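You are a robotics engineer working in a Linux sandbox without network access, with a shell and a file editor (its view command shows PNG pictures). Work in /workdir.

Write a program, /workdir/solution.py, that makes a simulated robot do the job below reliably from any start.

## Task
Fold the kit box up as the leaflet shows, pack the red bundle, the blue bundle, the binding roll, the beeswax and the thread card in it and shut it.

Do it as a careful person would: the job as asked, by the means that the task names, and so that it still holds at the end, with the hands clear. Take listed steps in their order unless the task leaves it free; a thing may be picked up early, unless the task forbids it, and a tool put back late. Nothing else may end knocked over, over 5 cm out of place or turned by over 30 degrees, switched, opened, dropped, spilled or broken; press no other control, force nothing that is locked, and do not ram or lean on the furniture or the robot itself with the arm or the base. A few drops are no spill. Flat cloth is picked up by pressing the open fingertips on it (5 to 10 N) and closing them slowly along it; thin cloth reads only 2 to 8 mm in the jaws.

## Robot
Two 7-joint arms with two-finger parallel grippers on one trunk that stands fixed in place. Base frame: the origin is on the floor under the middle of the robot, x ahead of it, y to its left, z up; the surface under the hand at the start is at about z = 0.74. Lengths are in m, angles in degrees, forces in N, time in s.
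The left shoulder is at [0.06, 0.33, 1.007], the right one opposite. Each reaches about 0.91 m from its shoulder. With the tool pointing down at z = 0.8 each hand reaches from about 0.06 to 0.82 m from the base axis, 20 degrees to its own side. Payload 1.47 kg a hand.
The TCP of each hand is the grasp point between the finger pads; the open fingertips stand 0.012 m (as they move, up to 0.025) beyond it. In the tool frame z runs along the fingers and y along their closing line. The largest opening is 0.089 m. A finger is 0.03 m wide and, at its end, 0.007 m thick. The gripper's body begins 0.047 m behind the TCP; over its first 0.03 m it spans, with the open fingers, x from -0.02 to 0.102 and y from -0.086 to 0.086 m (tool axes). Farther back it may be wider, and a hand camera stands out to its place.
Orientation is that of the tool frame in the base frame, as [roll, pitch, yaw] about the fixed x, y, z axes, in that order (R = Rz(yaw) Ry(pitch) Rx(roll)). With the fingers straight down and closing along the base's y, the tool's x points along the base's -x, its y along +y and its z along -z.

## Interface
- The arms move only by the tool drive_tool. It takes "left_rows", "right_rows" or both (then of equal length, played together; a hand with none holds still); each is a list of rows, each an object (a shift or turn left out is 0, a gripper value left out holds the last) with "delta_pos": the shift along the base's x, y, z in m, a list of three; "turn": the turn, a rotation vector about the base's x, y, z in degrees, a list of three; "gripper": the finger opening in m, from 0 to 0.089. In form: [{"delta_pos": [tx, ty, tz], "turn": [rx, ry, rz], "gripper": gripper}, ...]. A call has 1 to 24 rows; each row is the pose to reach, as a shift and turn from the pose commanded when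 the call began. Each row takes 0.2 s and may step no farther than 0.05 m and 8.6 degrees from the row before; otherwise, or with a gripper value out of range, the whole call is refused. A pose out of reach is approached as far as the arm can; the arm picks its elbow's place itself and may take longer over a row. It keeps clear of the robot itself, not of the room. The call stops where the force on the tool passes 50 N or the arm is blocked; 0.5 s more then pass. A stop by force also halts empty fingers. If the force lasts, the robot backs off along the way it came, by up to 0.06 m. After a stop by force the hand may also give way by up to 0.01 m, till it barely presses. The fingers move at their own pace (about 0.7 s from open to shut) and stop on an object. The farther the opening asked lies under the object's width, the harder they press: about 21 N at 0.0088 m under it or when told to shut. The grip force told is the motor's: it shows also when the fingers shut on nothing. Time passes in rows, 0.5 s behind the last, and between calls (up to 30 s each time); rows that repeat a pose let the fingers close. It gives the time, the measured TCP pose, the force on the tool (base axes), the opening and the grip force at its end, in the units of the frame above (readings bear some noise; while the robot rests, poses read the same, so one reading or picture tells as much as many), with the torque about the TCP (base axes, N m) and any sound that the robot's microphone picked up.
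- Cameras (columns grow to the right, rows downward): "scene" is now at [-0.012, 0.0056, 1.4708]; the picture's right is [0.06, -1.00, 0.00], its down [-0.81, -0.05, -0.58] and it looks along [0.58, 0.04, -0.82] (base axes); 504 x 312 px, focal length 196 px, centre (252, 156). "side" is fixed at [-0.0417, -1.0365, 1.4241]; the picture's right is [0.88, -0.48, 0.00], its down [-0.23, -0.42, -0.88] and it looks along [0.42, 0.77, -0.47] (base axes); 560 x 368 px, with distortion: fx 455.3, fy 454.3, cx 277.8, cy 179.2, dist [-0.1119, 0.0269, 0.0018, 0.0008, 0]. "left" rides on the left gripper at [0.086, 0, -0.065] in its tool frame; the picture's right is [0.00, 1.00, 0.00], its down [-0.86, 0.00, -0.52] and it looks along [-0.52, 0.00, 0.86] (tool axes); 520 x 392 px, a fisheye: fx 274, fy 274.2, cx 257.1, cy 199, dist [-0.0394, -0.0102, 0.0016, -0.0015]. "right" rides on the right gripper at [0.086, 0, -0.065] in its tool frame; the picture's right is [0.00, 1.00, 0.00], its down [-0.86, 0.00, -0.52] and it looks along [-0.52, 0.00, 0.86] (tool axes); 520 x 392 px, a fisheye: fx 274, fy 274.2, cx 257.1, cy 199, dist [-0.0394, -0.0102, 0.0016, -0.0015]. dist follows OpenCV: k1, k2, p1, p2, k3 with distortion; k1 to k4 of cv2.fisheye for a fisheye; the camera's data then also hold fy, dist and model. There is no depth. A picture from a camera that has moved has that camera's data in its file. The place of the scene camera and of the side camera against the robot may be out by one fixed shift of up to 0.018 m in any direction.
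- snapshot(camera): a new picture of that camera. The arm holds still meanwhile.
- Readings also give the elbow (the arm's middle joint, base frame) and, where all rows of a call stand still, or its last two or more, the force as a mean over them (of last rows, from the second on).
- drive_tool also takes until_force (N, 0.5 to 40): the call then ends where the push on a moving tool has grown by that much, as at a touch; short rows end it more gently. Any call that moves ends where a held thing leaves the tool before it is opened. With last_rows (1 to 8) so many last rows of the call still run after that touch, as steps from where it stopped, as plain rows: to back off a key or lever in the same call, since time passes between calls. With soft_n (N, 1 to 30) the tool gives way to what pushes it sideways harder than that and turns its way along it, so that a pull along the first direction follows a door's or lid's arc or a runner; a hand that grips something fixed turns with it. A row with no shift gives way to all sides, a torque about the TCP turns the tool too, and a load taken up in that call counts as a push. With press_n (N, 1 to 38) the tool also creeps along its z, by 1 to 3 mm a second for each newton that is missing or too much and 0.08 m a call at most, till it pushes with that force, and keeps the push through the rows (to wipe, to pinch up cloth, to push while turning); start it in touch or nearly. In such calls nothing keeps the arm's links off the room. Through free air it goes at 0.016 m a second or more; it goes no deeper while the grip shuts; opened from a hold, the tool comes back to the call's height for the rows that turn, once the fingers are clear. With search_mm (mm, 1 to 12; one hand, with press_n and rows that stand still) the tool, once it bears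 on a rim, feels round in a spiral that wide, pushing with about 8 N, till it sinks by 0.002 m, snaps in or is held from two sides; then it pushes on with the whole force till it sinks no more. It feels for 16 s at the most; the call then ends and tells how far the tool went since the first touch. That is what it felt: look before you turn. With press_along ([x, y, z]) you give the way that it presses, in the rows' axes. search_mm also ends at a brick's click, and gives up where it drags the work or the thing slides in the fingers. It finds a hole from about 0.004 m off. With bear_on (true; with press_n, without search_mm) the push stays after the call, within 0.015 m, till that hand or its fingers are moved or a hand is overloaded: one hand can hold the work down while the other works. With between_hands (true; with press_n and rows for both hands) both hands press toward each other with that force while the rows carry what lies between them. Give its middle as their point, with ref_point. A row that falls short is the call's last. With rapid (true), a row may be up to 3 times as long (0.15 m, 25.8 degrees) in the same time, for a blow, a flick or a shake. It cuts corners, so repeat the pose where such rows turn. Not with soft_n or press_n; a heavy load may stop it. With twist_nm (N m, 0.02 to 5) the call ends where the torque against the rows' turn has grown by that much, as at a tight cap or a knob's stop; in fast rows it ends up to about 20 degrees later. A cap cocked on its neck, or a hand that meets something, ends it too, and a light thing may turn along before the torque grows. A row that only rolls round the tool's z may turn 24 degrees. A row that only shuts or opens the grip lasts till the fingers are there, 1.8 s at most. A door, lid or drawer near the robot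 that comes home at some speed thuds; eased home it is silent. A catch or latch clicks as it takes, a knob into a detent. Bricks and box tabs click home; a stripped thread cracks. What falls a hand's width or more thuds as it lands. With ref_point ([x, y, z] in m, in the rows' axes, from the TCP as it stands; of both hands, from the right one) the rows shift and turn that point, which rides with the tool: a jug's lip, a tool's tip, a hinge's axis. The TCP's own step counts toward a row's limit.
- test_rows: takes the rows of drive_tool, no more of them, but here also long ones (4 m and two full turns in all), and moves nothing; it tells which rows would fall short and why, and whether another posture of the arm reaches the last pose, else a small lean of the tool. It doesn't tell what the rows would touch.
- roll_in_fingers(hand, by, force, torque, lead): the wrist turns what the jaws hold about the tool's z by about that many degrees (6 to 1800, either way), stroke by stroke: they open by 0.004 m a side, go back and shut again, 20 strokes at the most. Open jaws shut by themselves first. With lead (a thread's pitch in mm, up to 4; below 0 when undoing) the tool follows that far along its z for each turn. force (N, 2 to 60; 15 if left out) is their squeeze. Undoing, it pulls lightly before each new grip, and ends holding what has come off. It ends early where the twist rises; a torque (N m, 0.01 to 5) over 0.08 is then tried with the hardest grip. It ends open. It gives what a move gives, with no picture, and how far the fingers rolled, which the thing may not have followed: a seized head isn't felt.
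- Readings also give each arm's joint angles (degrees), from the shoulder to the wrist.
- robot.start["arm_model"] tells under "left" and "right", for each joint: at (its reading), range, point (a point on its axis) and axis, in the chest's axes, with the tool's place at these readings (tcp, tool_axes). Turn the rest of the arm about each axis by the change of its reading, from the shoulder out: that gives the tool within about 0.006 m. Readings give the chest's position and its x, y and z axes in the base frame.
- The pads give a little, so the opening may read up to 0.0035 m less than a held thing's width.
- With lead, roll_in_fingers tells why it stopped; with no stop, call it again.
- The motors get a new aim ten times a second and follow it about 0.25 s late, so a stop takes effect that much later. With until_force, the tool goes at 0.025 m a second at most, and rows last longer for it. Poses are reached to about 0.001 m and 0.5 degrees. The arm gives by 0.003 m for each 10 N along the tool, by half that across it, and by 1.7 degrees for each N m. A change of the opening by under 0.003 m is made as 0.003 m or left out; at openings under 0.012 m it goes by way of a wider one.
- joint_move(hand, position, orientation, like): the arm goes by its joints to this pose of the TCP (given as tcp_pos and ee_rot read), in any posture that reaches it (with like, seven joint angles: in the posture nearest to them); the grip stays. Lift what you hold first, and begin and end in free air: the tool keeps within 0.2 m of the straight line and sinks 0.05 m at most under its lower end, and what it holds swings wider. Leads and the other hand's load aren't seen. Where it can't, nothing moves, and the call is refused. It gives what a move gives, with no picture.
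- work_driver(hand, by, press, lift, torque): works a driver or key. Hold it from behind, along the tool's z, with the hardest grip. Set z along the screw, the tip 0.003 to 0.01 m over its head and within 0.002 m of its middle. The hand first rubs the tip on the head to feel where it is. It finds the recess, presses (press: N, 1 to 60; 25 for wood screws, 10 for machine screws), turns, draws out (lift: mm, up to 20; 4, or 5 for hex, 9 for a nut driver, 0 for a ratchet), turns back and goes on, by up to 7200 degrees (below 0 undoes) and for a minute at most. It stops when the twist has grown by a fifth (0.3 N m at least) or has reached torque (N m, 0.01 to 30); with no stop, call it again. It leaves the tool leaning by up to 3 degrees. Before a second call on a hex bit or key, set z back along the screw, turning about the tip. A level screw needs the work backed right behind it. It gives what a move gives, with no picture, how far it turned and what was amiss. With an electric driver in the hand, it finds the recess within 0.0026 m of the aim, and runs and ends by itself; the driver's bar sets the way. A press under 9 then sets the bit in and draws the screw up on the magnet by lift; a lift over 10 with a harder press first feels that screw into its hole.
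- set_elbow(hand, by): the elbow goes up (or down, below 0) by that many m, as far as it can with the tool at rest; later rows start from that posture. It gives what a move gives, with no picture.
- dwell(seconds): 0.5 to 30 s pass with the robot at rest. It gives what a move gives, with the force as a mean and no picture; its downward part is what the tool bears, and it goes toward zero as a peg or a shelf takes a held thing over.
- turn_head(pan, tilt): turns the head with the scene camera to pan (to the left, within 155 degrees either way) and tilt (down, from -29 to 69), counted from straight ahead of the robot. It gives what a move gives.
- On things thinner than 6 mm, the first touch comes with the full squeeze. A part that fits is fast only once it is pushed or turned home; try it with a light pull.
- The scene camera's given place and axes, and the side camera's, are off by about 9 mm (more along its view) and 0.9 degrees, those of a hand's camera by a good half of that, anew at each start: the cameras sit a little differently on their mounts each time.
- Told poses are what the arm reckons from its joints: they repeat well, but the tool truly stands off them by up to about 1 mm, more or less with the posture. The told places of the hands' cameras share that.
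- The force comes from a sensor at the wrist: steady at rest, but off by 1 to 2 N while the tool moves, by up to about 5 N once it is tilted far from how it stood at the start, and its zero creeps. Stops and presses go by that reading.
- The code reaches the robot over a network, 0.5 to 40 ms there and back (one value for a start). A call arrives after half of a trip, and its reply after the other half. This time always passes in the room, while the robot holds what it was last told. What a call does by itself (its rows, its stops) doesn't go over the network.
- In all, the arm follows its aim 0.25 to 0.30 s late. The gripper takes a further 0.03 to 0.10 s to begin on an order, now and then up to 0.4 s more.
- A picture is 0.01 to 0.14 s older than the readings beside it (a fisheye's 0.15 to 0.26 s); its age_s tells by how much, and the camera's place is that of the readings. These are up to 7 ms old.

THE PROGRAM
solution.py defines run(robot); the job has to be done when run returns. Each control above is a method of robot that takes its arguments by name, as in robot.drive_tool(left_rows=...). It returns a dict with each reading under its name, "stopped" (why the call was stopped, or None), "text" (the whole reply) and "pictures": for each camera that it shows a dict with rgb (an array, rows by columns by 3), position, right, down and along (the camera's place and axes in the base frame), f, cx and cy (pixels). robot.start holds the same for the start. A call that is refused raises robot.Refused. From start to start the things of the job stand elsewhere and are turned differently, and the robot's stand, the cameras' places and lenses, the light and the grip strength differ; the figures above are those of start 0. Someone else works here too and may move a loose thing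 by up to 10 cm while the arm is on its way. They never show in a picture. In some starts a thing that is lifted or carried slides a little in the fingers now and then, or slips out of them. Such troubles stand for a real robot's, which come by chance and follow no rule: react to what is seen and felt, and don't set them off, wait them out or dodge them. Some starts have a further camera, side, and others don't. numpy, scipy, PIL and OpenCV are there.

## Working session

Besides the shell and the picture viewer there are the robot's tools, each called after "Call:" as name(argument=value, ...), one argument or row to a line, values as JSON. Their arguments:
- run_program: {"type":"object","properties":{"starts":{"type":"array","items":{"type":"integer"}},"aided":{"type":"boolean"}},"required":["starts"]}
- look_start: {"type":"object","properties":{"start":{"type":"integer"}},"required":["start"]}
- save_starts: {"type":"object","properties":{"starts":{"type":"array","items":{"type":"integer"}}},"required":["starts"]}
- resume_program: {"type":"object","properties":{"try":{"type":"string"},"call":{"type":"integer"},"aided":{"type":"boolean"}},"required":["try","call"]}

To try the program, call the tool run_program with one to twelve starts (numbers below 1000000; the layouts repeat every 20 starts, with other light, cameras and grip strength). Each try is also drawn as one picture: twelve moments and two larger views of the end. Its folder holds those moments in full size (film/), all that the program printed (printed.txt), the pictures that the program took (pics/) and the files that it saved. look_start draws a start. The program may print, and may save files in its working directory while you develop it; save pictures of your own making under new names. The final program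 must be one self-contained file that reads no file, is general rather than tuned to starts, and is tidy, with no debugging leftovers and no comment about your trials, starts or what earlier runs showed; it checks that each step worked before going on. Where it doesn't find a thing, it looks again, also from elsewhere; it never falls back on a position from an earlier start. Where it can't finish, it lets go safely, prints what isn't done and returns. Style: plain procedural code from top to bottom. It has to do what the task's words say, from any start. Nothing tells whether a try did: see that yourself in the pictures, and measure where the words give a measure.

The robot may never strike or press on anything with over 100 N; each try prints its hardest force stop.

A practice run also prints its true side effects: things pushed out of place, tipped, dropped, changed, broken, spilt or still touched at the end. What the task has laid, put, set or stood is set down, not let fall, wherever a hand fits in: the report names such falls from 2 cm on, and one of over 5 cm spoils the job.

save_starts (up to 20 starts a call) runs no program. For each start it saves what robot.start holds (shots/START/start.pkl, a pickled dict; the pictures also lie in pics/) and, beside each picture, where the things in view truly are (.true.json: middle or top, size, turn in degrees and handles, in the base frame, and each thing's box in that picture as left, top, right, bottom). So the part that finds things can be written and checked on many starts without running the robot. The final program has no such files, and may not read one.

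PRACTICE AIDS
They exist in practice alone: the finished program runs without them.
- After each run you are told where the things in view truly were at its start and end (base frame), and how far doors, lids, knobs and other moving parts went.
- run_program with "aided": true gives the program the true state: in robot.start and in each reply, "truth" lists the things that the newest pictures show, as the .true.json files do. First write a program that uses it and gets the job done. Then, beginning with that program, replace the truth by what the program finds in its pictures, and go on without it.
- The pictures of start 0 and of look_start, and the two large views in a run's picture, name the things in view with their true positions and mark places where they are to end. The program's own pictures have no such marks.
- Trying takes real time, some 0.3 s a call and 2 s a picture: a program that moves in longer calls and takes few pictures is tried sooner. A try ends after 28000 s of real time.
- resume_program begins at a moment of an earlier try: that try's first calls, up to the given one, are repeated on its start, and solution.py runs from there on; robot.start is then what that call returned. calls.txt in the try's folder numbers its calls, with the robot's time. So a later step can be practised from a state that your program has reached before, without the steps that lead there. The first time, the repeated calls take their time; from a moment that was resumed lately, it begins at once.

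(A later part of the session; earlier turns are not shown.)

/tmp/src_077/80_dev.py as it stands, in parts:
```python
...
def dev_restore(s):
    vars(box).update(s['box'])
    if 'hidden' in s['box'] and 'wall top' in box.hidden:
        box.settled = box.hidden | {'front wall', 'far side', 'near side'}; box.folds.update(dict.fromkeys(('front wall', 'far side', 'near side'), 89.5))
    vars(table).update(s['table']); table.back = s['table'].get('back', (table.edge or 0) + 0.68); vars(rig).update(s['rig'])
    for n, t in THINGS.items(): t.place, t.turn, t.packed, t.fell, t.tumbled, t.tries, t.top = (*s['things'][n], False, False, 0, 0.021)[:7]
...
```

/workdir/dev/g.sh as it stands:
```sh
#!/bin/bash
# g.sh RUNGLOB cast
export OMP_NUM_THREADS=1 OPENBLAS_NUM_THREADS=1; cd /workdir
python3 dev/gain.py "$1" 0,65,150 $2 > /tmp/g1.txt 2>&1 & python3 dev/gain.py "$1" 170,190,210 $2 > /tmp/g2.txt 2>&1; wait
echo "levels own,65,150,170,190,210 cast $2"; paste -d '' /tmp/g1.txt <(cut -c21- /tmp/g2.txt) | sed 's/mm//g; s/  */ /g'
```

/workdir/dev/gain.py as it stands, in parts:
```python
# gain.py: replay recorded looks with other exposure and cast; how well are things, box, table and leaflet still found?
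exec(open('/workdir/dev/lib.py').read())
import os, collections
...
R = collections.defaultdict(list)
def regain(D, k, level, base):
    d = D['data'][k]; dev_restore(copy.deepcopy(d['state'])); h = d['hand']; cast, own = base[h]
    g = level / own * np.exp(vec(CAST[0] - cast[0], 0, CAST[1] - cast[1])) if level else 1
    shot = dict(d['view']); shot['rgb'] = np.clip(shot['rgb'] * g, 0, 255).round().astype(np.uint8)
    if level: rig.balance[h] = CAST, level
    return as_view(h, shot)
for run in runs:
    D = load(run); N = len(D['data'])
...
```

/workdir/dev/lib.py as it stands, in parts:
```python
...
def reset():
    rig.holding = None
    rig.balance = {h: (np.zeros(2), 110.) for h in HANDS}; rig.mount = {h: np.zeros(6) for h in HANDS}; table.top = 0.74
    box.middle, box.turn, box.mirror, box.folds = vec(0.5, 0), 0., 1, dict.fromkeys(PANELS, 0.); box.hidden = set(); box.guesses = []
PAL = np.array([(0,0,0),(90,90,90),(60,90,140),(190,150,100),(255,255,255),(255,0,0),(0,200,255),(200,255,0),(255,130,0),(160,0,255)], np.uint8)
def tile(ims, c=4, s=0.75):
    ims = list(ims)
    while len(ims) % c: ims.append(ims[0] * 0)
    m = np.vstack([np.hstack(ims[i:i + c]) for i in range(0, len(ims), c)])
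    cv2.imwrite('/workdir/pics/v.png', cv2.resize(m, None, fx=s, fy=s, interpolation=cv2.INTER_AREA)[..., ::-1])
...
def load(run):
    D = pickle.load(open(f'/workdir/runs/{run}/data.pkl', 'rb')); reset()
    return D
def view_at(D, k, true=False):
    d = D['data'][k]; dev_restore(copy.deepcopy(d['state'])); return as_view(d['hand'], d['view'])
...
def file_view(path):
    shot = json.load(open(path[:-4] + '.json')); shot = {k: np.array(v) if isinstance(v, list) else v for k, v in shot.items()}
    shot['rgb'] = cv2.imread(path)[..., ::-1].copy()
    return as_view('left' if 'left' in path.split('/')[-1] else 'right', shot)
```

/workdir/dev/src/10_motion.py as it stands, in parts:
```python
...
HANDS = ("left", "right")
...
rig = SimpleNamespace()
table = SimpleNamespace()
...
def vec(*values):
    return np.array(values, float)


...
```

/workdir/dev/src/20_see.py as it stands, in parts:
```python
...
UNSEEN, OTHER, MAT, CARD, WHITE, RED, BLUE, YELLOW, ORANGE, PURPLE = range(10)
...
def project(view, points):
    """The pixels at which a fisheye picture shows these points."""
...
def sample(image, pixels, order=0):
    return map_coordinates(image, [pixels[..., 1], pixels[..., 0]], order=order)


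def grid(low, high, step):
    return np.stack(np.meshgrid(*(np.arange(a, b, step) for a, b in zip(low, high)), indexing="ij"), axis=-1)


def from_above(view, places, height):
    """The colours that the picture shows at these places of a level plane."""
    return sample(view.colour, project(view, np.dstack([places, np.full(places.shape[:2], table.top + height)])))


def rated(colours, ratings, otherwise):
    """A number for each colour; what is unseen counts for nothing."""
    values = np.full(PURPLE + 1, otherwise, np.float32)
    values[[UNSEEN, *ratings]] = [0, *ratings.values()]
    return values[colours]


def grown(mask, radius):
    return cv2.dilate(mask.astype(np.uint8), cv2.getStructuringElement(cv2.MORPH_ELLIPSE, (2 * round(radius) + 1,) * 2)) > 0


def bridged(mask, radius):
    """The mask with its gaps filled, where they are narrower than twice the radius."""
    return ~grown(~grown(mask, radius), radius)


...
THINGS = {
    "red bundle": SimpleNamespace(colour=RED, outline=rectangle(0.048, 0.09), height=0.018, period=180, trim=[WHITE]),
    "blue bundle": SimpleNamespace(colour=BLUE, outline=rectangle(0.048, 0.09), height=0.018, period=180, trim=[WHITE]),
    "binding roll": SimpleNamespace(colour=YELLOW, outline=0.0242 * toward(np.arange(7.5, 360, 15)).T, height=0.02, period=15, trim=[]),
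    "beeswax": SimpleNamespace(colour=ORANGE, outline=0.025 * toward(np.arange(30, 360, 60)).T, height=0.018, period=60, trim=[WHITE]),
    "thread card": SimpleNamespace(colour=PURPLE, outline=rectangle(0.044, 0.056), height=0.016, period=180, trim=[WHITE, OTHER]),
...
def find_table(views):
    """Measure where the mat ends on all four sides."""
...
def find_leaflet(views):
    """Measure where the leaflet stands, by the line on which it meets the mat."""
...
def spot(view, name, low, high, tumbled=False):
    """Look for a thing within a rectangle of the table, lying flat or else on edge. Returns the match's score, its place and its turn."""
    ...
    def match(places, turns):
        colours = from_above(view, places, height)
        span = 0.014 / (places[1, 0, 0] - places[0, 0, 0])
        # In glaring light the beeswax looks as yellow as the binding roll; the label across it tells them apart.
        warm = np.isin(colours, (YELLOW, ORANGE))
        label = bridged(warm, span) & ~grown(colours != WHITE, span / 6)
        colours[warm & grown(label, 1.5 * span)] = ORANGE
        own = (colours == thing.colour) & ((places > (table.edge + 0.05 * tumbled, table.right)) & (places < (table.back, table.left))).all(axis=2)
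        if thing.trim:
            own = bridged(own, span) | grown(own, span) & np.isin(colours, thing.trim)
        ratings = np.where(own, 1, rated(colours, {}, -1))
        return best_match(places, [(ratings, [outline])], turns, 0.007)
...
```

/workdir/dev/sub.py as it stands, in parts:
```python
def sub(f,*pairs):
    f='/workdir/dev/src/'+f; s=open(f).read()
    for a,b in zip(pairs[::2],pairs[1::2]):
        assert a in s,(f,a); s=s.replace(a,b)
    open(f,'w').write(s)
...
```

```bash
cd /workdir && python3 - <<'E'
exec(open('/workdir/dev/lib.py').read())
R=pickle.load(open('/tmp/gain_170,190,210.pkl','rb'))
print([(round(r[0],2),round(float(r[1])*1000),r[2][-4:]) for r in R[190,'survey binding roll']])
run=max(R[190,'survey binding roll'],key=lambda r:r[1])[2]; D=load(run)
src=open('/workdir/dev/gain.py').read(); exec(src[src.index('def regain'):src.index('for run in runs')]); CAST=vec(0.13,-0.09)
base = {h: (np.median([d['state']['rig']['balance'][h][0] for d in D['data'][4:]], axis=0), np.median([d['state']['rig']['balance'][h][1] for d in D['data'][4:]])) for h in HANDS}
views=[regain(D,k,190,base) for k in range(4)]; dev_restore(copy.deepcopy(D['marks'][1]['state']))
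ims=[]
for v in views:
    s,p,t=spot(v,'binding roll',(table.edge, table.right), (table.back, table.left)); print(round(s,2),p)
    im=PAL[v.colour].copy(); cv2.circle(im,tuple(project(v,np.r_[p,0.754]).round().astype(int).tolist()),22,(255,0,255),2); ims.append(im)
tile(ims,c=4,s=0.6)
E
dev/g.sh '070_start31[0-3]' -0.11,0.15
```

```text
[(1.33, 3, '1114'), (1.32, 361, '1116'), (1.57, 1, '1117'), (1.77, 1, '1118'), (1.45, 1, '1119')]
0.51 [0.254 0.477]
1.29 [ 0.293 -0.363]
1.0 [0.462 0.13 ]
1.32 [ 0.481 -0.06 ]
levels own,65,150,170,190,210 cast -0.11,0.15
close beeswax | 1.82 1.85 3 | 1.79 1.83 3 | 1.78 1.84 3 | 1.78 1.84 3 | 1.78 1.84 3 | 1.79 1.82 3
close binding roll | 1.29 1.51 1 | 1.29 1.51 1 | 1.29 1.50 1 | 1.29 1.51 1 | 1.46 1.64 2 | 0.71 1.47 4
close blue bundle | 1.54 1.71 3 | 1.53 1.64 4 | 1.48 1.63 4 | 1.47 1.63 4 | 0.90 1.44 37 | 0.80 1.05 38
close red bundle | 1.60 1.63 4 | 1.61 1.65 3 | 1.60 1.62 4 | 1.55 1.63 4 | 1.51 1.63 3 | 1.39 1.66 3
close thread card | 1.83 1.85 3 | 1.84 1.87 3 | 1.83 1.86 3 | 1.82 1.86 3 | 1.82 1.87 3 | 1.83 1.85 3
fit | 6.01 7.84 0 | 6.09 8.12 0 | 5.34 7.88 0 | 4.12 7.67 0 | 2.12 6.63 1 | 1.03 4.63 1
fit pack | 2.00 2.00 5 | 2.00 2.00 5 | 2.00 2.00 5 | 2.00 2.00 5 | 2.00 2.00 7 | 2.00 2.00 5
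in box beeswax | 1.37 1.73 8 | 1.31 1.64 9 | 1.30 1.66 9 | 1.30 1.67 9 | 1.30 1.67 9 | 1.32 1.73 9
in box binding roll | 1.26 1.31 6 | 1.24 1.29 6 | 1.22 1.27 6 | 1.22 1.30 6 | 1.23 1.35 6 | 1.26 1.41 4
in box blue bundle | 1.46 1.49 5 | 1.45 1.48 5 | 1.45 1.46 5 | 0.84 1.43 22 | 0.38 0.88 72 | 0.37 0.74 69
in box red bundle | 1.45 1.53 5 | 1.46 1.53 5 | 1.45 1.54 5 | 1.45 1.54 5 | 1.44 1.51 5 | 1.42 1.48 4
in box thread card | 1.47 1.73 3 | 1.48 1.68 3 | 1.44 1.67 3 | 1.43 1.66 3 | 1.42 1.67 3 | 1.38 1.65 3
leaflet | 2.00 2.00 472 | 2.00 2.00 484 | 2.00 2.00 488 | 2.00 2.00 472 | 2.00 2.00 579 | 2.00 2.00 588
survey beeswax | 1.59 1.84 2 | 1.58 1.80 3 | 1.64 1.82 4 | 1.67 1.82 3 | 0.83 1.74 592 | 0.87 1.72 146
survey binding roll | 1.31 1.40 4 | 1.32 1.38 4 | 1.33 1.40 4 | 1.35 1.44 4 | 0.83 1.52 406 | 0.53 1.05 341
survey blue bundle | 1.53 1.68 4 | 1.43 1.58 5 | 1.36 1.56 4 | 1.36 1.54 4 | 0.99 1.20 681 | 1.06 1.17 789
survey red bundle | 1.48 1.57 6 | 1.48 1.55 6 | 1.48 1.55 6 | 1.46 1.55 6 | 0.55 1.59 216 | 0.40 1.64 877
survey thread card | 1.70 1.71 4 | 1.72 1.74 4 | 1.69 1.71 4 | 1.66 1.71 4 | 1.51 1.72 4 | 1.42 1.71 4
table | 2.00 2.00 0 | 2.00 2.00 12 | 2.00 2.00 32 | 2.00 2.00 8 | -13.20 2.00 152 | -18.40 2.00 204
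```

View /workdir/pics/v.png

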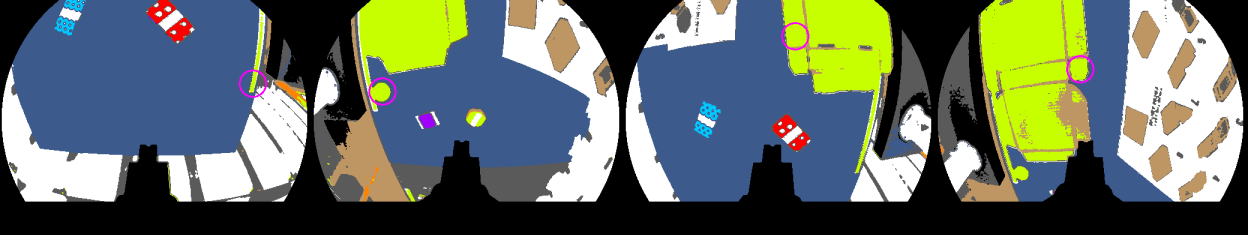

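```bash
cd /workdir && export OMP_NUM_THREADS=1 OPENBLAS_NUM_THREADS=1 && (python3 dev/gain.py '0[67][0-9]_start*' 0 > /tmp/g0.txt 2>&1 &) ; python3 - <<'E'
exec(open('/workdir/dev/lib.py').read()); reset()
views=[file_view(f'/workdir/runs/078_start2017/pics/{f}.png') for f in ('005_left','006_right','011_left','012_right')]
find_table(views); find_leaflet(views); print(vars(table))
for n in THINGS: print(n,[ (round(s,2),p.round(3).tolist()) for s,p,t in (spot(v,n,(table.edge, table.right), (table.back, table.left)) for v in views) if s>0.8])
E
sleep 200; cat /tmp/g0.txt; python3 - <<'E'
import pickle
R=pickle.load(open('/tmp/gain_0.pkl','rb'))
for (l,n),rs in R.items():
    bad=[(round(float(r[0]),2),round(float(r[1])*1000),r[2],r[3]) for r in rs if r[0]<1.1 or r[1]>0.009]
    if bad: print(n,len(rs),bad[:8])
E
```

```text
{'top': 0.74, 'edge': np.float64(0.3200000000000002), 'back': np.float64(1.032000000000001), 'right': np.float64(-0.5039999999999996), 'left': np.float64(0.8760000000000017), 'leaflet': namespace(place=array([0.8856, 0.1376]), turn=-8.0)}
red bundle [(1.3, [0.413, 0.633])]
blue bundle [(1.63, [0.741, 0.604]), (1.28, [0.74, 0.608])]
binding roll [(1.41, [0.572, -0.179]), (1.55, [0.572, -0.179])]
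beeswax [(1.82, [0.476, -0.195]), (1.06, [0.338, 0.585]), (1.86, [0.474, -0.198])]
thread card [(1.88, [0.401, -0.069])]
close beeswax        |  1.77 1.85    4mm
close binding roll   |  1.29 1.61    3mm
close blue bundle    |  1.54 1.72    4mm
close red bundle     |  0.76 1.64   13mm
close thread card    |  1.77 1.88    3mm
fit                  |  5.06 7.71    2mm
fit pack             |  2.00 2.00    5mm
in box beeswax       |  1.31 1.72    9mm
in box binding roll  |  1.05 1.35    6mm
in box blue bundle   |  1.43 1.50    7mm
in box red bundle    |  1.40 1.49    6mm
in box thread card   |  1.31 1.64   12mm
leaflet              |  2.00 2.00  598mm
survey beeswax       |  1.52 1.79    4mm
survey binding roll  |  1.25 1.49    6mm
survey blue bundle   |  1.31 1.67    7mm
survey red bundle    |  1.28 1.65    7mm
survey thread card   |  1.64 1.79    5mm
table                |  2.00 2.00  248mm
table 36 [(2.0, 248, '066_start200', 0)]
leaflet 36 [(2.0, 561, '066_start208', 0), (2.0, 457, '066_start212', 0), (2.0, 472, '070_start312', 0), (2.0, 576, '074_start1004', 0), (2.0, 598, '074_start1008', 0)]
close red bundle 40 [(0.79, 13, '075_start1113', 81), (0.76, 12, '075_start1113', 82)]
in box binding roll 34 [(1.05, 4, '066_start217', 84)]
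in box beeswax 36 [(1.31, 9, '070_start316', 105)]
in box thread card 57 [(1.59, 10, '066_start202', 79), (1.33, 12, '075_start1114', 148), (1.31, 10, '075_start1116', 91)]
```

Call:
save_starts(
  starts=[3000,3001,3002,3003,3004,3005,3006,3007,3008,3009,3010,3011,3012,3013,3014,3015,3016,3017,3018,3019],
)

```text
shots/3000: start.pkl, pics/000_scene.true.json, pics/000_right.true.json, pics/000_left.true.json, pics/000_side.true.json
shots/3001: start.pkl, pics/000_scene.true.json, pics/000_right.true.json, pics/000_left.true.json, pics/000_side.true.json
shots/3002: start.pkl, pics/000_scene.true.json, pics/000_right.true.json, pics/000_left.true.json, pics/000_side.true.json
shots/3003: start.pkl, pics/000_scene.true.json, pics/000_right.true.json, pics/000_left.true.json, pics/000_side.true.json
shots/3004: start.pkl, pics/000_scene.true.json, pics/000_right.true.json, pics/000_left.true.json, pics/000_side.true.json
shots/3005: start.pkl, pics/000_scene.true.json, pics/000_right.true.json, pics/000_left.true.json, pics/000_side.true.json
shots/3006: start.pkl, pics/000_scene.true.json, pics/000_right.true.json, pics/000_left.true.json, pics/000_side.true.json
shots/3007: start.pkl, pics/000_scene.true.json, pics/000_right.true.json, pics/000_left.true.json, pics/000_side.true.json
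shots/3008: start.pkl, pics/000_scene.true.json, pics/000_right.true.json, pics/000_left.true.json, pics/000_side.true.json
shots/3009: start.pkl, pics/000_scene.true.json, pics/000_right.true.json, pics/000_left.true.json, pics/000_side.true.json
shots/3010: start.pkl, pics/000_scene.true.json, pics/000_right.true.json, pics/000_left.true.json, pics/000_side.true.json
shots/3011: start.pkl, pics/000_scene.true.json, pics/000_right.true.json, pics/000_left.true.json, pics/000_side.true.json
shots/3012: start.pkl, pics/000_scene.true.json, pics/000_right.true.json, pics/000_left.true.json, pics/000_side.true.json
shots/3013: start.pkl, pics/000_scene.true.json, pics/000_right.true.json, pics/000_left.true.json, pics/000_side.true.json
shots/3014: start.pkl, pics/000_scene.true.json, pics/000_right.true.json, pics/000_left.true.json, pics/000_side.true.json
shots/3015: start.pkl, pics/000_scene.true.json, pics/000_right.true.json, pics/000_left.true.json, pics/000_side.true.json
shots/3016: start.pkl, pics/000_scene.true.json, pics/000_right.true.json, pics/000_left.true.json, pics/000_side.true.json
shots/3017: start.pkl, pics/000_scene.true.json, pics/000_right.true.json, pics/000_left.true.json, pics/000_side.true.json
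shots/3018: start.pkl, pics/000_scene.true.json, pics/000_right.true.json, pics/000_left.true.json, pics/000_side.true.json
shots/3019: start.pkl, pics/000_scene.true.json, pics/000_right.true.json, pics/000_left.true.json, pics/000_side.true.json
```

```bash
cd /workdir && python3 - <<'E'
exec(open('/workdir/dev/lib.py').read())
for run in ('066_start200','066_start208','066_start212','070_start312','074_start1004','074_start1008'):
    D=load(run); views=[view_at(D,k) for k in range(4)]; dev_restore(copy.deepcopy(D['marks'][1]['state']))
    old=vec(table.edge,table.back,table.right,table.left).round(3), table.leaflet.place.round(3)
    find_table(views); find_leaflet(views)
    print(run,'then',*old,'now',vec(table.edge,table.back,table.right,table.left).round(3),table.leaflet.place.round(3),'true',D['truth'].get('kit box leaflet',{}).get('centre'))
reset()
views=[file_view(f'/workdir/runs/078_start2017/pics/{f}.png') for f in ('005_left','006_right','011_left','012_right')]
find_table(views); ims=[]
for v in views[::2]:
    c=vec(0.338,0.585); P=grid(c-0.07,c+0.07,0.001)[:140,:140]; col=from_above(v,P,0.0126); px=project(v,np.dstack([P,np.full(P.shape[:2],table.top+0.0126)]))
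    ims.append(np.dstack([sample(v.shot['rgb'][...,i],px,1) for i in range(3)])); ims.append(PAL[col])
    warm=np.isin(col,(YELLOW,ORANGE)); col[warm&grown(bridged(warm,14)&~grown(col!=WHITE,14/6),21)]=ORANGE; ims.append(PAL[col])
tile([cv2.resize(i,None,fx=1.5,fy=1.5,interpolation=cv2.INTER_NEAREST) for i in ims],c=6,s=1)
E
```

```text
066_start200 then [ 0.276  1.188 -0.596  1.024] [0.773 0.035] now [ 0.276  0.98  -0.596  0.776] [0.773 0.034] true [0.77, 0.034, 0.873]
066_start208 then [ 0.376  1.08  -0.548  0.82 ] [ 1.167 -0.392] now [ 0.376  1.08  -0.548  0.82 ] [0.838 0.062] true [0.836, 0.074, 0.873]
066_start212 then [ 0.328  1.02  -0.552  0.816] [1.11 0.49] now [ 0.328  1.02  -0.552  0.816] [0.875 0.098] true [0.871, 0.079, 0.873]
070_start312 then [ 0.324  1.028 -0.552  0.816] [1.116 0.49 ] now [ 0.324  1.028 -0.552  0.816] [0.87  0.086] true [0.871, 0.079, 0.873]
074_start1004 then [ 0.252  0.92  -0.548  0.82 ] [ 1.014 -0.24 ] now [ 0.252  0.92  -0.548  0.82 ] [0.703 0.245] true [0.721, 0.245, 0.873]
074_start1008 then [ 0.376  1.08  -0.548  0.824] [ 1.172 -0.437] now [ 0.376  1.08  -0.548  0.824] [0.843 0.062] true [0.836, 0.074, 0.873]
```

View /workdir/pics/v.png

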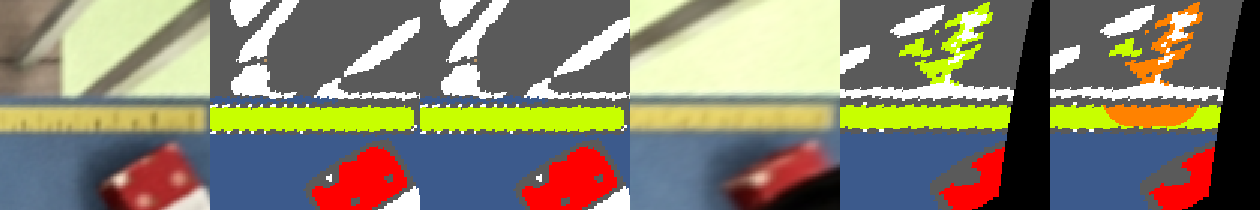

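```bash
cd /workdir && python3 - <<'E'
exec(open('dev/sub.py').read())
sub('20_see.py',
'''        # In glaring light the beeswax looks as yellow as the binding roll; the label across it tells them apart.
        warm = np.isin(colours, (YELLOW, ORANGE))
''','''        on_table = ((places > (table.edge + 0.05 * tumbled, table.right)) & (places < (table.back, table.left))).all(axis=2)
        # In glaring light the beeswax looks as yellow as the binding roll; the label across it tells them apart.
        warm = np.isin(colours, (YELLOW, ORANGE)) & on_table
''',
'''        own = (colours == thing.colour) & ((places > (table.edge + 0.05 * tumbled, table.right)) & (places < (table.back, table.left))).all(axis=2)
''','''        own = (colours == thing.colour) & on_table
''')
E
grep -n "^def spot" -A26 dev/src/20_see.py; python3 - <<'E'
exec(open('/workdir/dev/lib.py').read()); reset()
views=[file_view(f'/workdir/runs/078_start2017/pics/{f}.png') for f in ('005_left','006_right','011_left','012_right')]
find_table(views)
for n in THINGS: print(n,[ (round(s,2),p.round(3).tolist()) for s,p,t in (spot(v,n,(table.edge, table.right), (table.back, table.left)) for v in views) if s>0.6])
E
cat > dev/levels.py <<'E'
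# levels.py GLOB: mat level and cast of both hand cameras at saved starts, extremes first
exec(open('/workdir/dev/lib.py').read())
rows=[]
for d in sorted(glob.glob('/workdir/shots/'+sys.argv[1])):
    reset()
    for h in HANDS: file_view(f'{d}/pics/000_{h}.png')
    z=max(max(abs(np.log(l/116))/0.125,*abs(c)/0.048) for c,l in rig.balance.values())
    rows.append((z,d.split('/')[-1],[(round(float(l)),*c.round(2).tolist()) for c,l in rig.balance.values()]))
for r in sorted(rows,reverse=True)[:int(sys.argv[2])]: print(f'{r[0]:.1f}',*r[1:])
E
python3 dev/levels.py '3???' 4
```

```text
158:def spot(view, name, low, high, tumbled=False):
159-    """Look for a thing within a rectangle of the table, lying flat or else on edge. Returns the match's score, its place and its turn."""
160-    thing = THINGS[name]
161-    outline, height, period = thing.outline, thing.height * 0.7, thing.period
162-    if tumbled:
163-        outline, height, period = rectangle(thing.height, 1.8 * outline[:, 1].max()), 0.042, 180
164-
165-    def match(places, turns):
166-        colours = from_above(view, places, height)
167-        span = 0.014 / (places[1, 0, 0] - places[0, 0, 0])
168-        on_table = ((places > (table.edge + 0.05 * tumbled, table.right)) & (places < (table.back, table.left))).all(axis=2)
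169-        # In glaring light the beeswax looks as yellow as the binding roll; the label across it tells them apart.
170-        warm = np.isin(colours, (YELLOW, ORANGE)) & on_table
171-        label = bridged(warm, span) & ~grown(colours != WHITE, span / 6)
172-        colours[warm & grown(label, 1.5 * span)] = ORANGE
173-        own = (colours == thing.colour) & on_table
174-        if thing.trim:
175-            own = bridged(own, span) | grown(own, span) & np.isin(colours, thing.trim)
176-        ratings = np.where(own, 1, rated(colours, {}, -1))
177-        return best_match(places, [(ratings, [outline])], turns, 0.007)
178-    _, place, turn = match(grid(low, high, 0.004), np.arange(0, period, 15))
179-    return match(grid(place - 0.07, place + 0.07, 0.001), turn + np.arange(-16, 17, 2) * (period > 15))
180-
181-
182-def find_thing(views, name, low, high, sure=1.0):
183-    """Note where and how a thing lies, if one of the pictures shows it within this rectangle. Returns whether one does."""
184-    thing = THINGS[name]
red bundle [(1.3, [0.413, 0.633])]
blue bundle [(1.63, [0.741, 0.604]), (1.28, [0.74, 0.608])]
binding roll [(0.61, [0.346, 0.625]), (1.41, [0.572, -0.179]), (1.55, [0.572, -0.179])]
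beeswax [(1.82, [0.476, -0.195]), (1.86, [0.474, -0.198])]
thread card [(0.6, [0.496, 0.706]), (0.64, [0.496, 0.422]), (1.88, [0.401, -0.069])]
2.0 3007 [(113, 0.03, -0.01), (128, -0.1, 0.05)]
2.0 3010 [(105, 0.05, -0.1), (132, 0.02, -0.07)]
1.6 3004 [(104, -0.0, 0.01), (96, -0.03, 0.04)]
1.5 3019 [(107, 0.04, -0.06), (128, 0.02, -0.07)]
```

Call:
save_starts(
  starts=[3020,3021,3022,3023,3024,3025,3026,3027,3028,3029,3030,3031,3032,3033,3034,3035,3036,3037,3038,3039],
)

```text
shots/3020: start.pkl, pics/000_scene.true.json, pics/000_right.true.json, pics/000_left.true.json, pics/000_side.true.json
shots/3021: start.pkl, pics/000_scene.true.json, pics/000_right.true.json, pics/000_left.true.json, pics/000_side.true.json
shots/3022: start.pkl, pics/000_scene.true.json, pics/000_right.true.json, pics/000_left.true.json, pics/000_side.true.json
shots/3023: start.pkl, pics/000_scene.true.json, pics/000_right.true.json, pics/000_left.true.json, pics/000_side.true.json
shots/3024: start.pkl, pics/000_scene.true.json, pics/000_right.true.json, pics/000_left.true.json, pics/000_side.true.json
shots/3025: start.pkl, pics/000_scene.true.json, pics/000_right.true.json, pics/000_left.true.json, pics/000_side.true.json
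shots/3026: start.pkl, pics/000_scene.true.json, pics/000_right.true.json, pics/000_left.true.json, pics/000_side.true.json
shots/3027: start.pkl, pics/000_scene.true.json, pics/000_right.true.json, pics/000_left.true.json, pics/000_side.true.json
shots/3028: start.pkl, pics/000_scene.true.json, pics/000_right.true.json, pics/000_left.true.json, pics/000_side.true.json
shots/3029: start.pkl, pics/000_scene.true.json, pics/000_right.true.json, pics/000_left.true.json, pics/000_side.true.json
shots/3030: start.pkl, pics/000_scene.true.json, pics/000_right.true.json, pics/000_left.true.json, pics/000_side.true.json
shots/3031: start.pkl, pics/000_scene.true.json, pics/000_right.true.json, pics/000_left.true.json, pics/000_side.true.json
shots/3032: start.pkl, pics/000_scene.true.json, pics/000_right.true.json, pics/000_left.true.json, pics/000_side.true.json
shots/3033: start.pkl, pics/000_scene.true.json, pics/000_right.true.json, pics/000_left.true.json, pics/000_side.true.json
shots/3034: start.pkl, pics/000_scene.true.json, pics/000_right.true.json, pics/000_left.true.json, pics/000_side.true.json
shots/3035: start.pkl, pics/000_scene.true.json, pics/000_right.true.json, pics/000_left.true.json, pics/000_side.true.json
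shots/3036: start.pkl, pics/000_scene.true.json, pics/000_right.true.json, pics/000_left.true.json, pics/000_side.true.json
shots/3037: start.pkl, pics/000_scene.true.json, pics/000_right.true.json, pics/000_left.true.json, pics/000_side.true.json
shots/3038: start.pkl, pics/000_scene.true.json, pics/000_right.true.json, pics/000_left.true.json, pics/000_side.true.json
shots/3039: start.pkl, pics/000_scene.true.json, pics/000_right.true.json, pics/000_left.true.json, pics/000_side.true.json
```

Call:
save_starts(
  starts=[3040,3041,3042,3043,3044,3045,3046,3047,3048,3049,3050,3051,3052,3053,3054,3055,3056,3057,3058,3059],
)

```text
shots/3040: start.pkl, pics/000_scene.true.json, pics/000_right.true.json, pics/000_left.true.json, pics/000_side.true.json
shots/3041: start.pkl, pics/000_scene.true.json, pics/000_right.true.json, pics/000_left.true.json, pics/000_side.true.json
shots/3042: start.pkl, pics/000_scene.true.json, pics/000_right.true.json, pics/000_left.true.json, pics/000_side.true.json
shots/3043: start.pkl, pics/000_scene.true.json, pics/000_right.true.json, pics/000_left.true.json, pics/000_side.true.json
shots/3044: start.pkl, pics/000_scene.true.json, pics/000_right.true.json, pics/000_left.true.json, pics/000_side.true.json
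shots/3045: start.pkl, pics/000_scene.true.json, pics/000_right.true.json, pics/000_left.true.json, pics/000_side.true.json
shots/3046: start.pkl, pics/000_scene.true.json, pics/000_right.true.json, pics/000_left.true.json, pics/000_side.true.json
shots/3047: start.pkl, pics/000_scene.true.json, pics/000_right.true.json, pics/000_left.true.json, pics/000_side.true.json
shots/3048: start.pkl, pics/000_scene.true.json, pics/000_right.true.json, pics/000_left.true.json, pics/000_side.true.json
shots/3049: start.pkl, pics/000_scene.true.json, pics/000_right.true.json, pics/000_left.true.json, pics/000_side.true.json
shots/3050: start.pkl, pics/000_scene.true.json, pics/000_right.true.json, pics/000_left.true.json, pics/000_side.true.json
shots/3051: start.pkl, pics/000_scene.true.json, pics/000_right.true.json, pics/000_left.true.json, pics/000_side.true.json
shots/3052: start.pkl, pics/000_scene.true.json, pics/000_right.true.json, pics/000_left.true.json, pics/000_side.true.json
shots/3053: start.pkl, pics/000_scene.true.json, pics/000_right.true.json, pics/000_left.true.json, pics/000_side.true.json
shots/3054: start.pkl, pics/000_scene.true.json, pics/000_right.true.json, pics/000_left.true.json, pics/000_side.true.json
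shots/3055: start.pkl, pics/000_scene.true.json, pics/000_right.true.json, pics/000_left.true.json, pics/000_side.true.json
shots/3056: start.pkl, pics/000_scene.true.json, pics/000_right.true.json, pics/000_left.true.json, pics/000_side.true.json
shots/3057: start.pkl, pics/000_scene.true.json, pics/000_right.true.json, pics/000_left.true.json, pics/000_side.true.json
shots/3058: start.pkl, pics/000_scene.true.json, pics/000_right.true.json, pics/000_left.true.json, pics/000_side.true.json
shots/3059: start.pkl, pics/000_scene.true.json, pics/000_right.true.json, pics/000_left.true.json, pics/000_side.true.json
```

Call:
save_starts(
  starts=[3060,3061,3062,3063,3064,3065,3066,3067,3068,3069,3070,3071,3072,3073,3074,3075,3076,3077,3078,3079],
)

```text
shots/3060: start.pkl, pics/000_scene.true.json, pics/000_right.true.json, pics/000_left.true.json, pics/000_side.true.json
shots/3061: start.pkl, pics/000_scene.true.json, pics/000_right.true.json, pics/000_left.true.json, pics/000_side.true.json
shots/3062: start.pkl, pics/000_scene.true.json, pics/000_right.true.json, pics/000_left.true.json, pics/000_side.true.json
shots/3063: start.pkl, pics/000_scene.true.json, pics/000_right.true.json, pics/000_left.true.json, pics/000_side.true.json
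shots/3064: start.pkl, pics/000_scene.true.json, pics/000_right.true.json, pics/000_left.true.json, pics/000_side.true.json
shots/3065: start.pkl, pics/000_scene.true.json, pics/000_right.true.json, pics/000_left.true.json, pics/000_side.true.json
shots/3066: start.pkl, pics/000_scene.true.json, pics/000_right.true.json, pics/000_left.true.json, pics/000_side.true.json
shots/3067: start.pkl, pics/000_scene.true.json, pics/000_right.true.json, pics/000_left.true.json, pics/000_side.true.json
shots/3068: start.pkl, pics/000_scene.true.json, pics/000_right.true.json, pics/000_left.true.json, pics/000_side.true.json
shots/3069: start.pkl, pics/000_scene.true.json, pics/000_right.true.json, pics/000_left.true.json, pics/000_side.true.json
shots/3070: start.pkl, pics/000_scene.true.json, pics/000_right.true.json, pics/000_left.true.json, pics/000_side.true.json
shots/3071: start.pkl, pics/000_scene.true.json, pics/000_right.true.json, pics/000_left.true.json, pics/000_side.true.json
shots/3072: start.pkl, pics/000_scene.true.json, pics/000_right.true.json, pics/000_left.true.json, pics/000_side.true.json
shots/3073: start.pkl, pics/000_scene.true.json, pics/000_right.true.json, pics/000_left.true.json, pics/000_side.true.json
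shots/3074: start.pkl, pics/000_scene.true.json, pics/000_right.true.json, pics/000_left.true.json, pics/000_side.true.json
shots/3075: start.pkl, pics/000_scene.true.json, pics/000_right.true.json, pics/000_left.true.json, pics/000_side.true.json
shots/3076: start.pkl, pics/000_scene.true.json, pics/000_right.true.json, pics/000_left.true.json, pics/000_side.true.json
shots/3077: start.pkl, pics/000_scene.true.json, pics/000_right.true.json, pics/000_left.true.json, pics/000_side.true.json
shots/3078: start.pkl, pics/000_scene.true.json, pics/000_right.true.json, pics/000_left.true.json, pics/000_side.true.json
shots/3079: start.pkl, pics/000_scene.true.json, pics/000_right.true.json, pics/000_left.true.json, pics/000_side.true.json
```

```bash
cd /workdir; python3 dev/levels.py '3???' 8; cat > dev/surveys.py <<'E'
# surveys.py GLOB: replay the first survey of runs from their picture files, against the layout's truth
exec(open('/workdir/dev/lib.py').read())
import os
T = {}
for f in sorted(glob.glob('/workdir/shots/*/pics/*.true.json')):
    j = json.load(open(f)); j = j if isinstance(j, list) else j.get('things', j)
    for t in j: T.setdefault(int(f.split('/')[3]) % 20, {})[t['name']] = t
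for d in sorted(glob.glob('/workdir/runs/' + sys.argv[1])):
    s = int(d.split('start')[-1]); t = T[s % 20]; reset()
    fs = sorted((p for p in glob.glob(d + '/pics/*.png') if not os.path.basename(p).startswith('000') and 'scene' not in p), key=lambda p: int(os.path.basename(p).split('_')[0]))[:4]
    views = [file_view(f) for f in fs]; table.leaflet = None; find_table(views); find_leaflet(views); out = []
    for n in THINGS:
        ms = [spot(v, n, (table.edge, table.right), (table.back, table.left)) for v in views]; c = t[n]['centre'][:2]
        good = max([m[0] for m in ms if np.linalg.norm(m[1] - c) < 0.02], default=0); bad = max([m[0] for m in ms if np.linalg.norm(m[1] - c) >= 0.02], default=0)
        if good < 1.3 or bad > 0.85: out.append(f'{n} {good:.2f}/{bad:.2f}')
    e = (table.leaflet.place - t['kit box leaflet']['centre'][:2]) * 1000 if table.leaflet and 'kit box leaflet' in t else None
    size = vec(table.back - table.edge, table.right, table.left)
    if out or e is None or abs(e).max() > 20 or abs(size - (0.7, -0.55, 0.82)).max() > 0.07: print(s, size.round(2), e if e is None else e.round(), *out)
print('done')
E
export OMP_NUM_THREADS=1 OPENBLAS_NUM_THREADS=1; python3 dev/surveys.py '07[37]_*' > /tmp/s1.txt 2>&1 & python3 dev/surveys.py '078_*' > /tmp/s2.txt 2>&1; wait; cat /tmp/s1.txt /tmp/s2.txt; tail -3 runs/078_start2019/calls.txt
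```

```text
2.2 3059 [(88, 0.09, 0.01), (119, 0.11, -0.04)]
2.1 3031 [(89, -0.01, 0.06), (117, 0.03, 0.01)]
2.1 3066 [(128, 0.02, -0.02), (120, -0.0, 0.1)]
2.1 3029 [(116, -0.03, 0.02), (150, 0.0, -0.02)]
2.1 3073 [(90, 0.01, -0.01), (130, -0.0, -0.04)]
2.1 3050 [(90, 0.02, 0.03), (106, 0.09, -0.02)]
2.0 3061 [(102, 0.1, -0.06), (125, 0.06, -0.07)]
2.0 3007 [(113, 0.03, -0.01), (128, -0.1, 0.05)]
1001 [ 0.71 -0.6   0.77] None
1002 [ 0.7  -0.6   0.76] None
1003 [ 0.69 -0.69  0.67] None binding roll 1.45/1.01
1005 [ 0.71 -0.55  0.82] None binding roll 1.34/1.25
1006 [ 0.68 -0.5   0.88] None blue bundle 1.11/0.88
1007 [ 0.7  -0.65  0.71] None
1008 [ 0.71 -0.54  0.83] None
2001 [ 0.7  -0.6   0.76] None
2002 [ 0.72 -0.6   0.77] None binding roll 1.23/0.67 beeswax 1.66/0.95
2003 [ 0.69 -0.71  0.66] None
2005 [ 0.7  -0.55  0.8 ] None binding roll 1.36/1.28
2006 [ 0.7  -0.5   0.87] None
2007 [ 0.72 -0.65  0.72] None
2008 [ 0.72 -0.54  0.82] None
2009 [ 0.67 -0.59  0.76] [ 4. -9.] blue bundle 1.79/1.08
done
2010 [ 0.68 -0.59  0.76] None binding roll 1.28/0.55
2011 [ 0.69 -0.61  0.77] None binding roll 1.34/1.27
2012 [ 0.7  -0.55  0.82] None red bundle 1.70/0.94
2013 [ 0.7  -0.5   0.86] None
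2014 [ 0.68 -0.69  0.68] None
2015 [ 0.73 -0.61  0.77] None beeswax 1.64/1.60
2016 [ 0.69 -0.66  0.72] [-1. -6.] binding roll 1.24/0.60
2017 [ 0.71 -0.5   0.88] None
2018 [ 0.72 -0.54  0.83] None red bundle 1.23/0.87
done
620 999.6 s dwell
621 999.6 s snapshot
622 999.6 s snapshot
```

```bash
cd /workdir && python3 - <<'E'
exec(open('/workdir/dev/lib.py').read())
import os
ims=[]
for run,n in (('073_start1005','binding roll'),('077_start2005','binding roll'),('078_start2011','binding roll'),('078_start2015','beeswax'),('073_start1003','binding roll'),('077_start2009','blue bundle')):
    d='/workdir/runs/'+run; reset()
    fs = sorted((p for p in glob.glob(d + '/pics/*.png') if not os.path.basename(p).startswith('000') and 'scene' not in p), key=lambda p: int(os.path.basename(p).split('_')[0]))[:4]
    views=[file_view(f) for f in fs]; find_table(views)
    ms=[spot(v,n,(table.edge, table.right), (table.back, table.left)) for v in views]
    print(run,n,round(table.edge,3),[(round(s,2),p.round(3).tolist()) for s,p,t in ms if s>0.85])
    two=sorted(zip(ms,views),key=lambda a:-a[0][0])[:3]
    best=two[0][0][1]; m,v=max(two,key=lambda a:(np.linalg.norm(a[0][1]-best)>0.008)*a[0][0])
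    P=grid(m[1]-0.07,m[1]+0.07,0.001)[:140,:140]; px=project(v,np.dstack([P,np.full(P.shape[:2],table.top+0.013)]))
    ims.append((np.dstack([sample(v.shot['rgb'][...,i],px,1) for i in range(3)]),PAL[from_above(v,P,0.013)]))
tile([cv2.resize(i[k],None,fx=1.3,fy=1.3,interpolation=cv2.INTER_NEAREST) for k in (0,1) for i in ims],c=6,s=1)
E
```

```text
073_start1005 binding roll 0.38 [(1.25, [1.066, 0.797]), (1.34, [0.687, -0.327]), (0.98, [1.069, 0.596]), (1.32, [0.688, -0.335])]
077_start2005 binding roll 0.384 [(1.28, [1.057, 0.785]), (1.35, [0.688, -0.333]), (1.02, [1.059, 0.587]), (1.36, [0.687, -0.337])]
078_start2011 binding roll 0.24 [(1.34, [0.303, -0.371]), (1.27, [0.302, -0.383])]
078_start2015 beeswax 0.324 [(1.64, [0.751, -0.388]), (1.6, [0.751, -0.401])]
073_start1003 binding roll 0.236 [(1.45, [0.589, -0.49]), (1.01, [0.909, -0.263])]
077_start2009 blue bundle 0.28 [(1.79, [0.54, 0.384]), (1.08, [0.554, 0.372])]
```

View /workdir/pics/v.png

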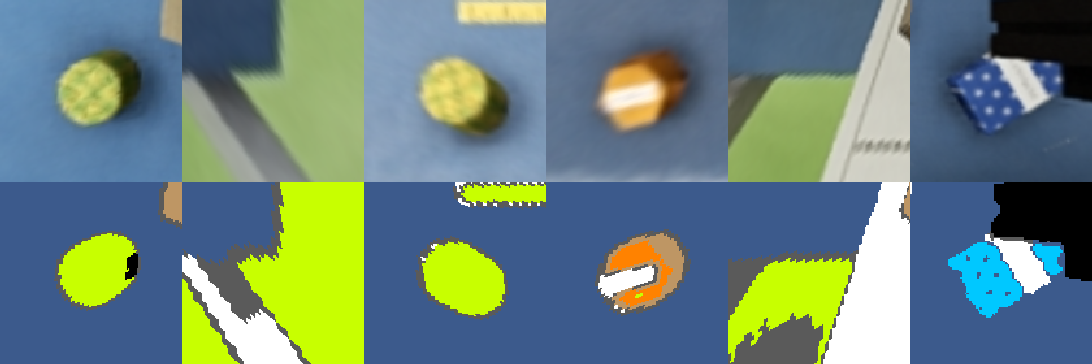

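```bash
cd /workdir && python3 - <<'E'
exec(open('dev/sub.py').read())
sub('20_see.py',
'''        on_table = ((places > (table.edge + 0.05 * tumbled, table.right)) & (places < (table.back, table.left))).all(axis=2)
''','''        on_table = ((places > (table.edge + 0.05 * tumbled, table.right + 0.02)) & (places < (table.back - 0.06, table.left - 0.03))).all(axis=2)
''',
'''np.where(own, 1, rated(colours, {}, -1))''','''np.where(own, 1, rated(colours, {thing.colour: 0}, -1))''')
s=open('dev/surveys.py').read()
s=s.replace("for d in sorted(glob.glob('/workdir/runs/' +","""if not os.path.exists('/tmp/leaflets.pkl'):
    L = {}
    for f in sorted(glob.glob('/workdir/runs/0[4-7]*/data.pkl')):
        k = int(f.split('start')[-1].split('/')[0]) % 20
        if k not in L:
            t = [t for d in pickle.load(open(f, 'rb'))['data'] for t in d['truth'] or [] if t['name'] == 'kit box leaflet']
            if t: L[k] = t[0]
    pickle.dump(L, open('/tmp/leaflets.pkl', 'wb'))
for k, t in pickle.load(open('/tmp/leaflets.pkl', 'rb')).items(): T[k]['kit box leaflet'] = t
for d in sorted(glob.glob('/workdir/runs/' +""")
s=s.replace("< 0.02]","< 0.035]").replace(">= 0.02]",">= 0.035]").replace("good < 1.3 or bad > 0.85","good < 1.25 or bad > 0.75")
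s=s.replace("size = vec(table.back - table.edge, table.right, table.left)","size = vec(table.back - table.edge, table.left - table.right)").replace("(0.7, -0.55, 0.82)).max() > 0.07","(0.7, 1.37)).max() > 0.04").replace("e is None or abs(e).max() > 20","not table.leaflet or e is not None and abs(e).max() > 25")
s=s.replace("; reset()\n","; reset()\n    if len(glob.glob(d + '/pics/*.png')) < 100: continue\n",1)
open('dev/surveys.py','w').write(s)
E
export OMP_NUM_THREADS=1 OPENBLAS_NUM_THREADS=1; python3 dev/surveys.py 'none' ; python3 dev/surveys.py '07[0378]_*' > /tmp/s1.txt 2>&1 & (python3 dev/surveys.py '075_*'; python3 dev/surveys.py '066_*';  python3 dev/surveys.py '053_*') > /tmp/s2.txt 2>&1; wait; cat /tmp/s1.txt /tmp/s2.txt; python3 -c "
import pickle; print(sorted(pickle.load(open('/tmp/leaflets.pkl','rb'))))"
```

```text
done
304 [0.67 1.36] [6. 0.] blue bundle 1.16/0.51
307 [0.69 1.35] [-7. -6.] beeswax 1.65/0.96
317 [0.69 1.36] None beeswax 1.69/1.00
1006 [0.68 1.37] [8. 5.] blue bundle 1.11/0.44
2002 [0.72 1.37] [-2.  8.] binding roll 1.23/0.53
2010 [0.68 1.35] [-1.  8.] red bundle 1.62/0.78
2018 [0.72 1.37] [ 5. 10.] red bundle 1.23/0.48
done
done
212 [0.69 1.37] [ 152. -483.] beeswax 1.84/0.96
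218 [0.71 1.35] [1. 7.] red bundle 1.35/0.98
done
90 [0.69 1.35] [ -0. -10.] red bundle 1.55/0.87
done
[0, 1, 2, 3, 4, 5, 6, 7, 8, 9, 10, 11, 12, 14, 15, 16, 18, 19]
```

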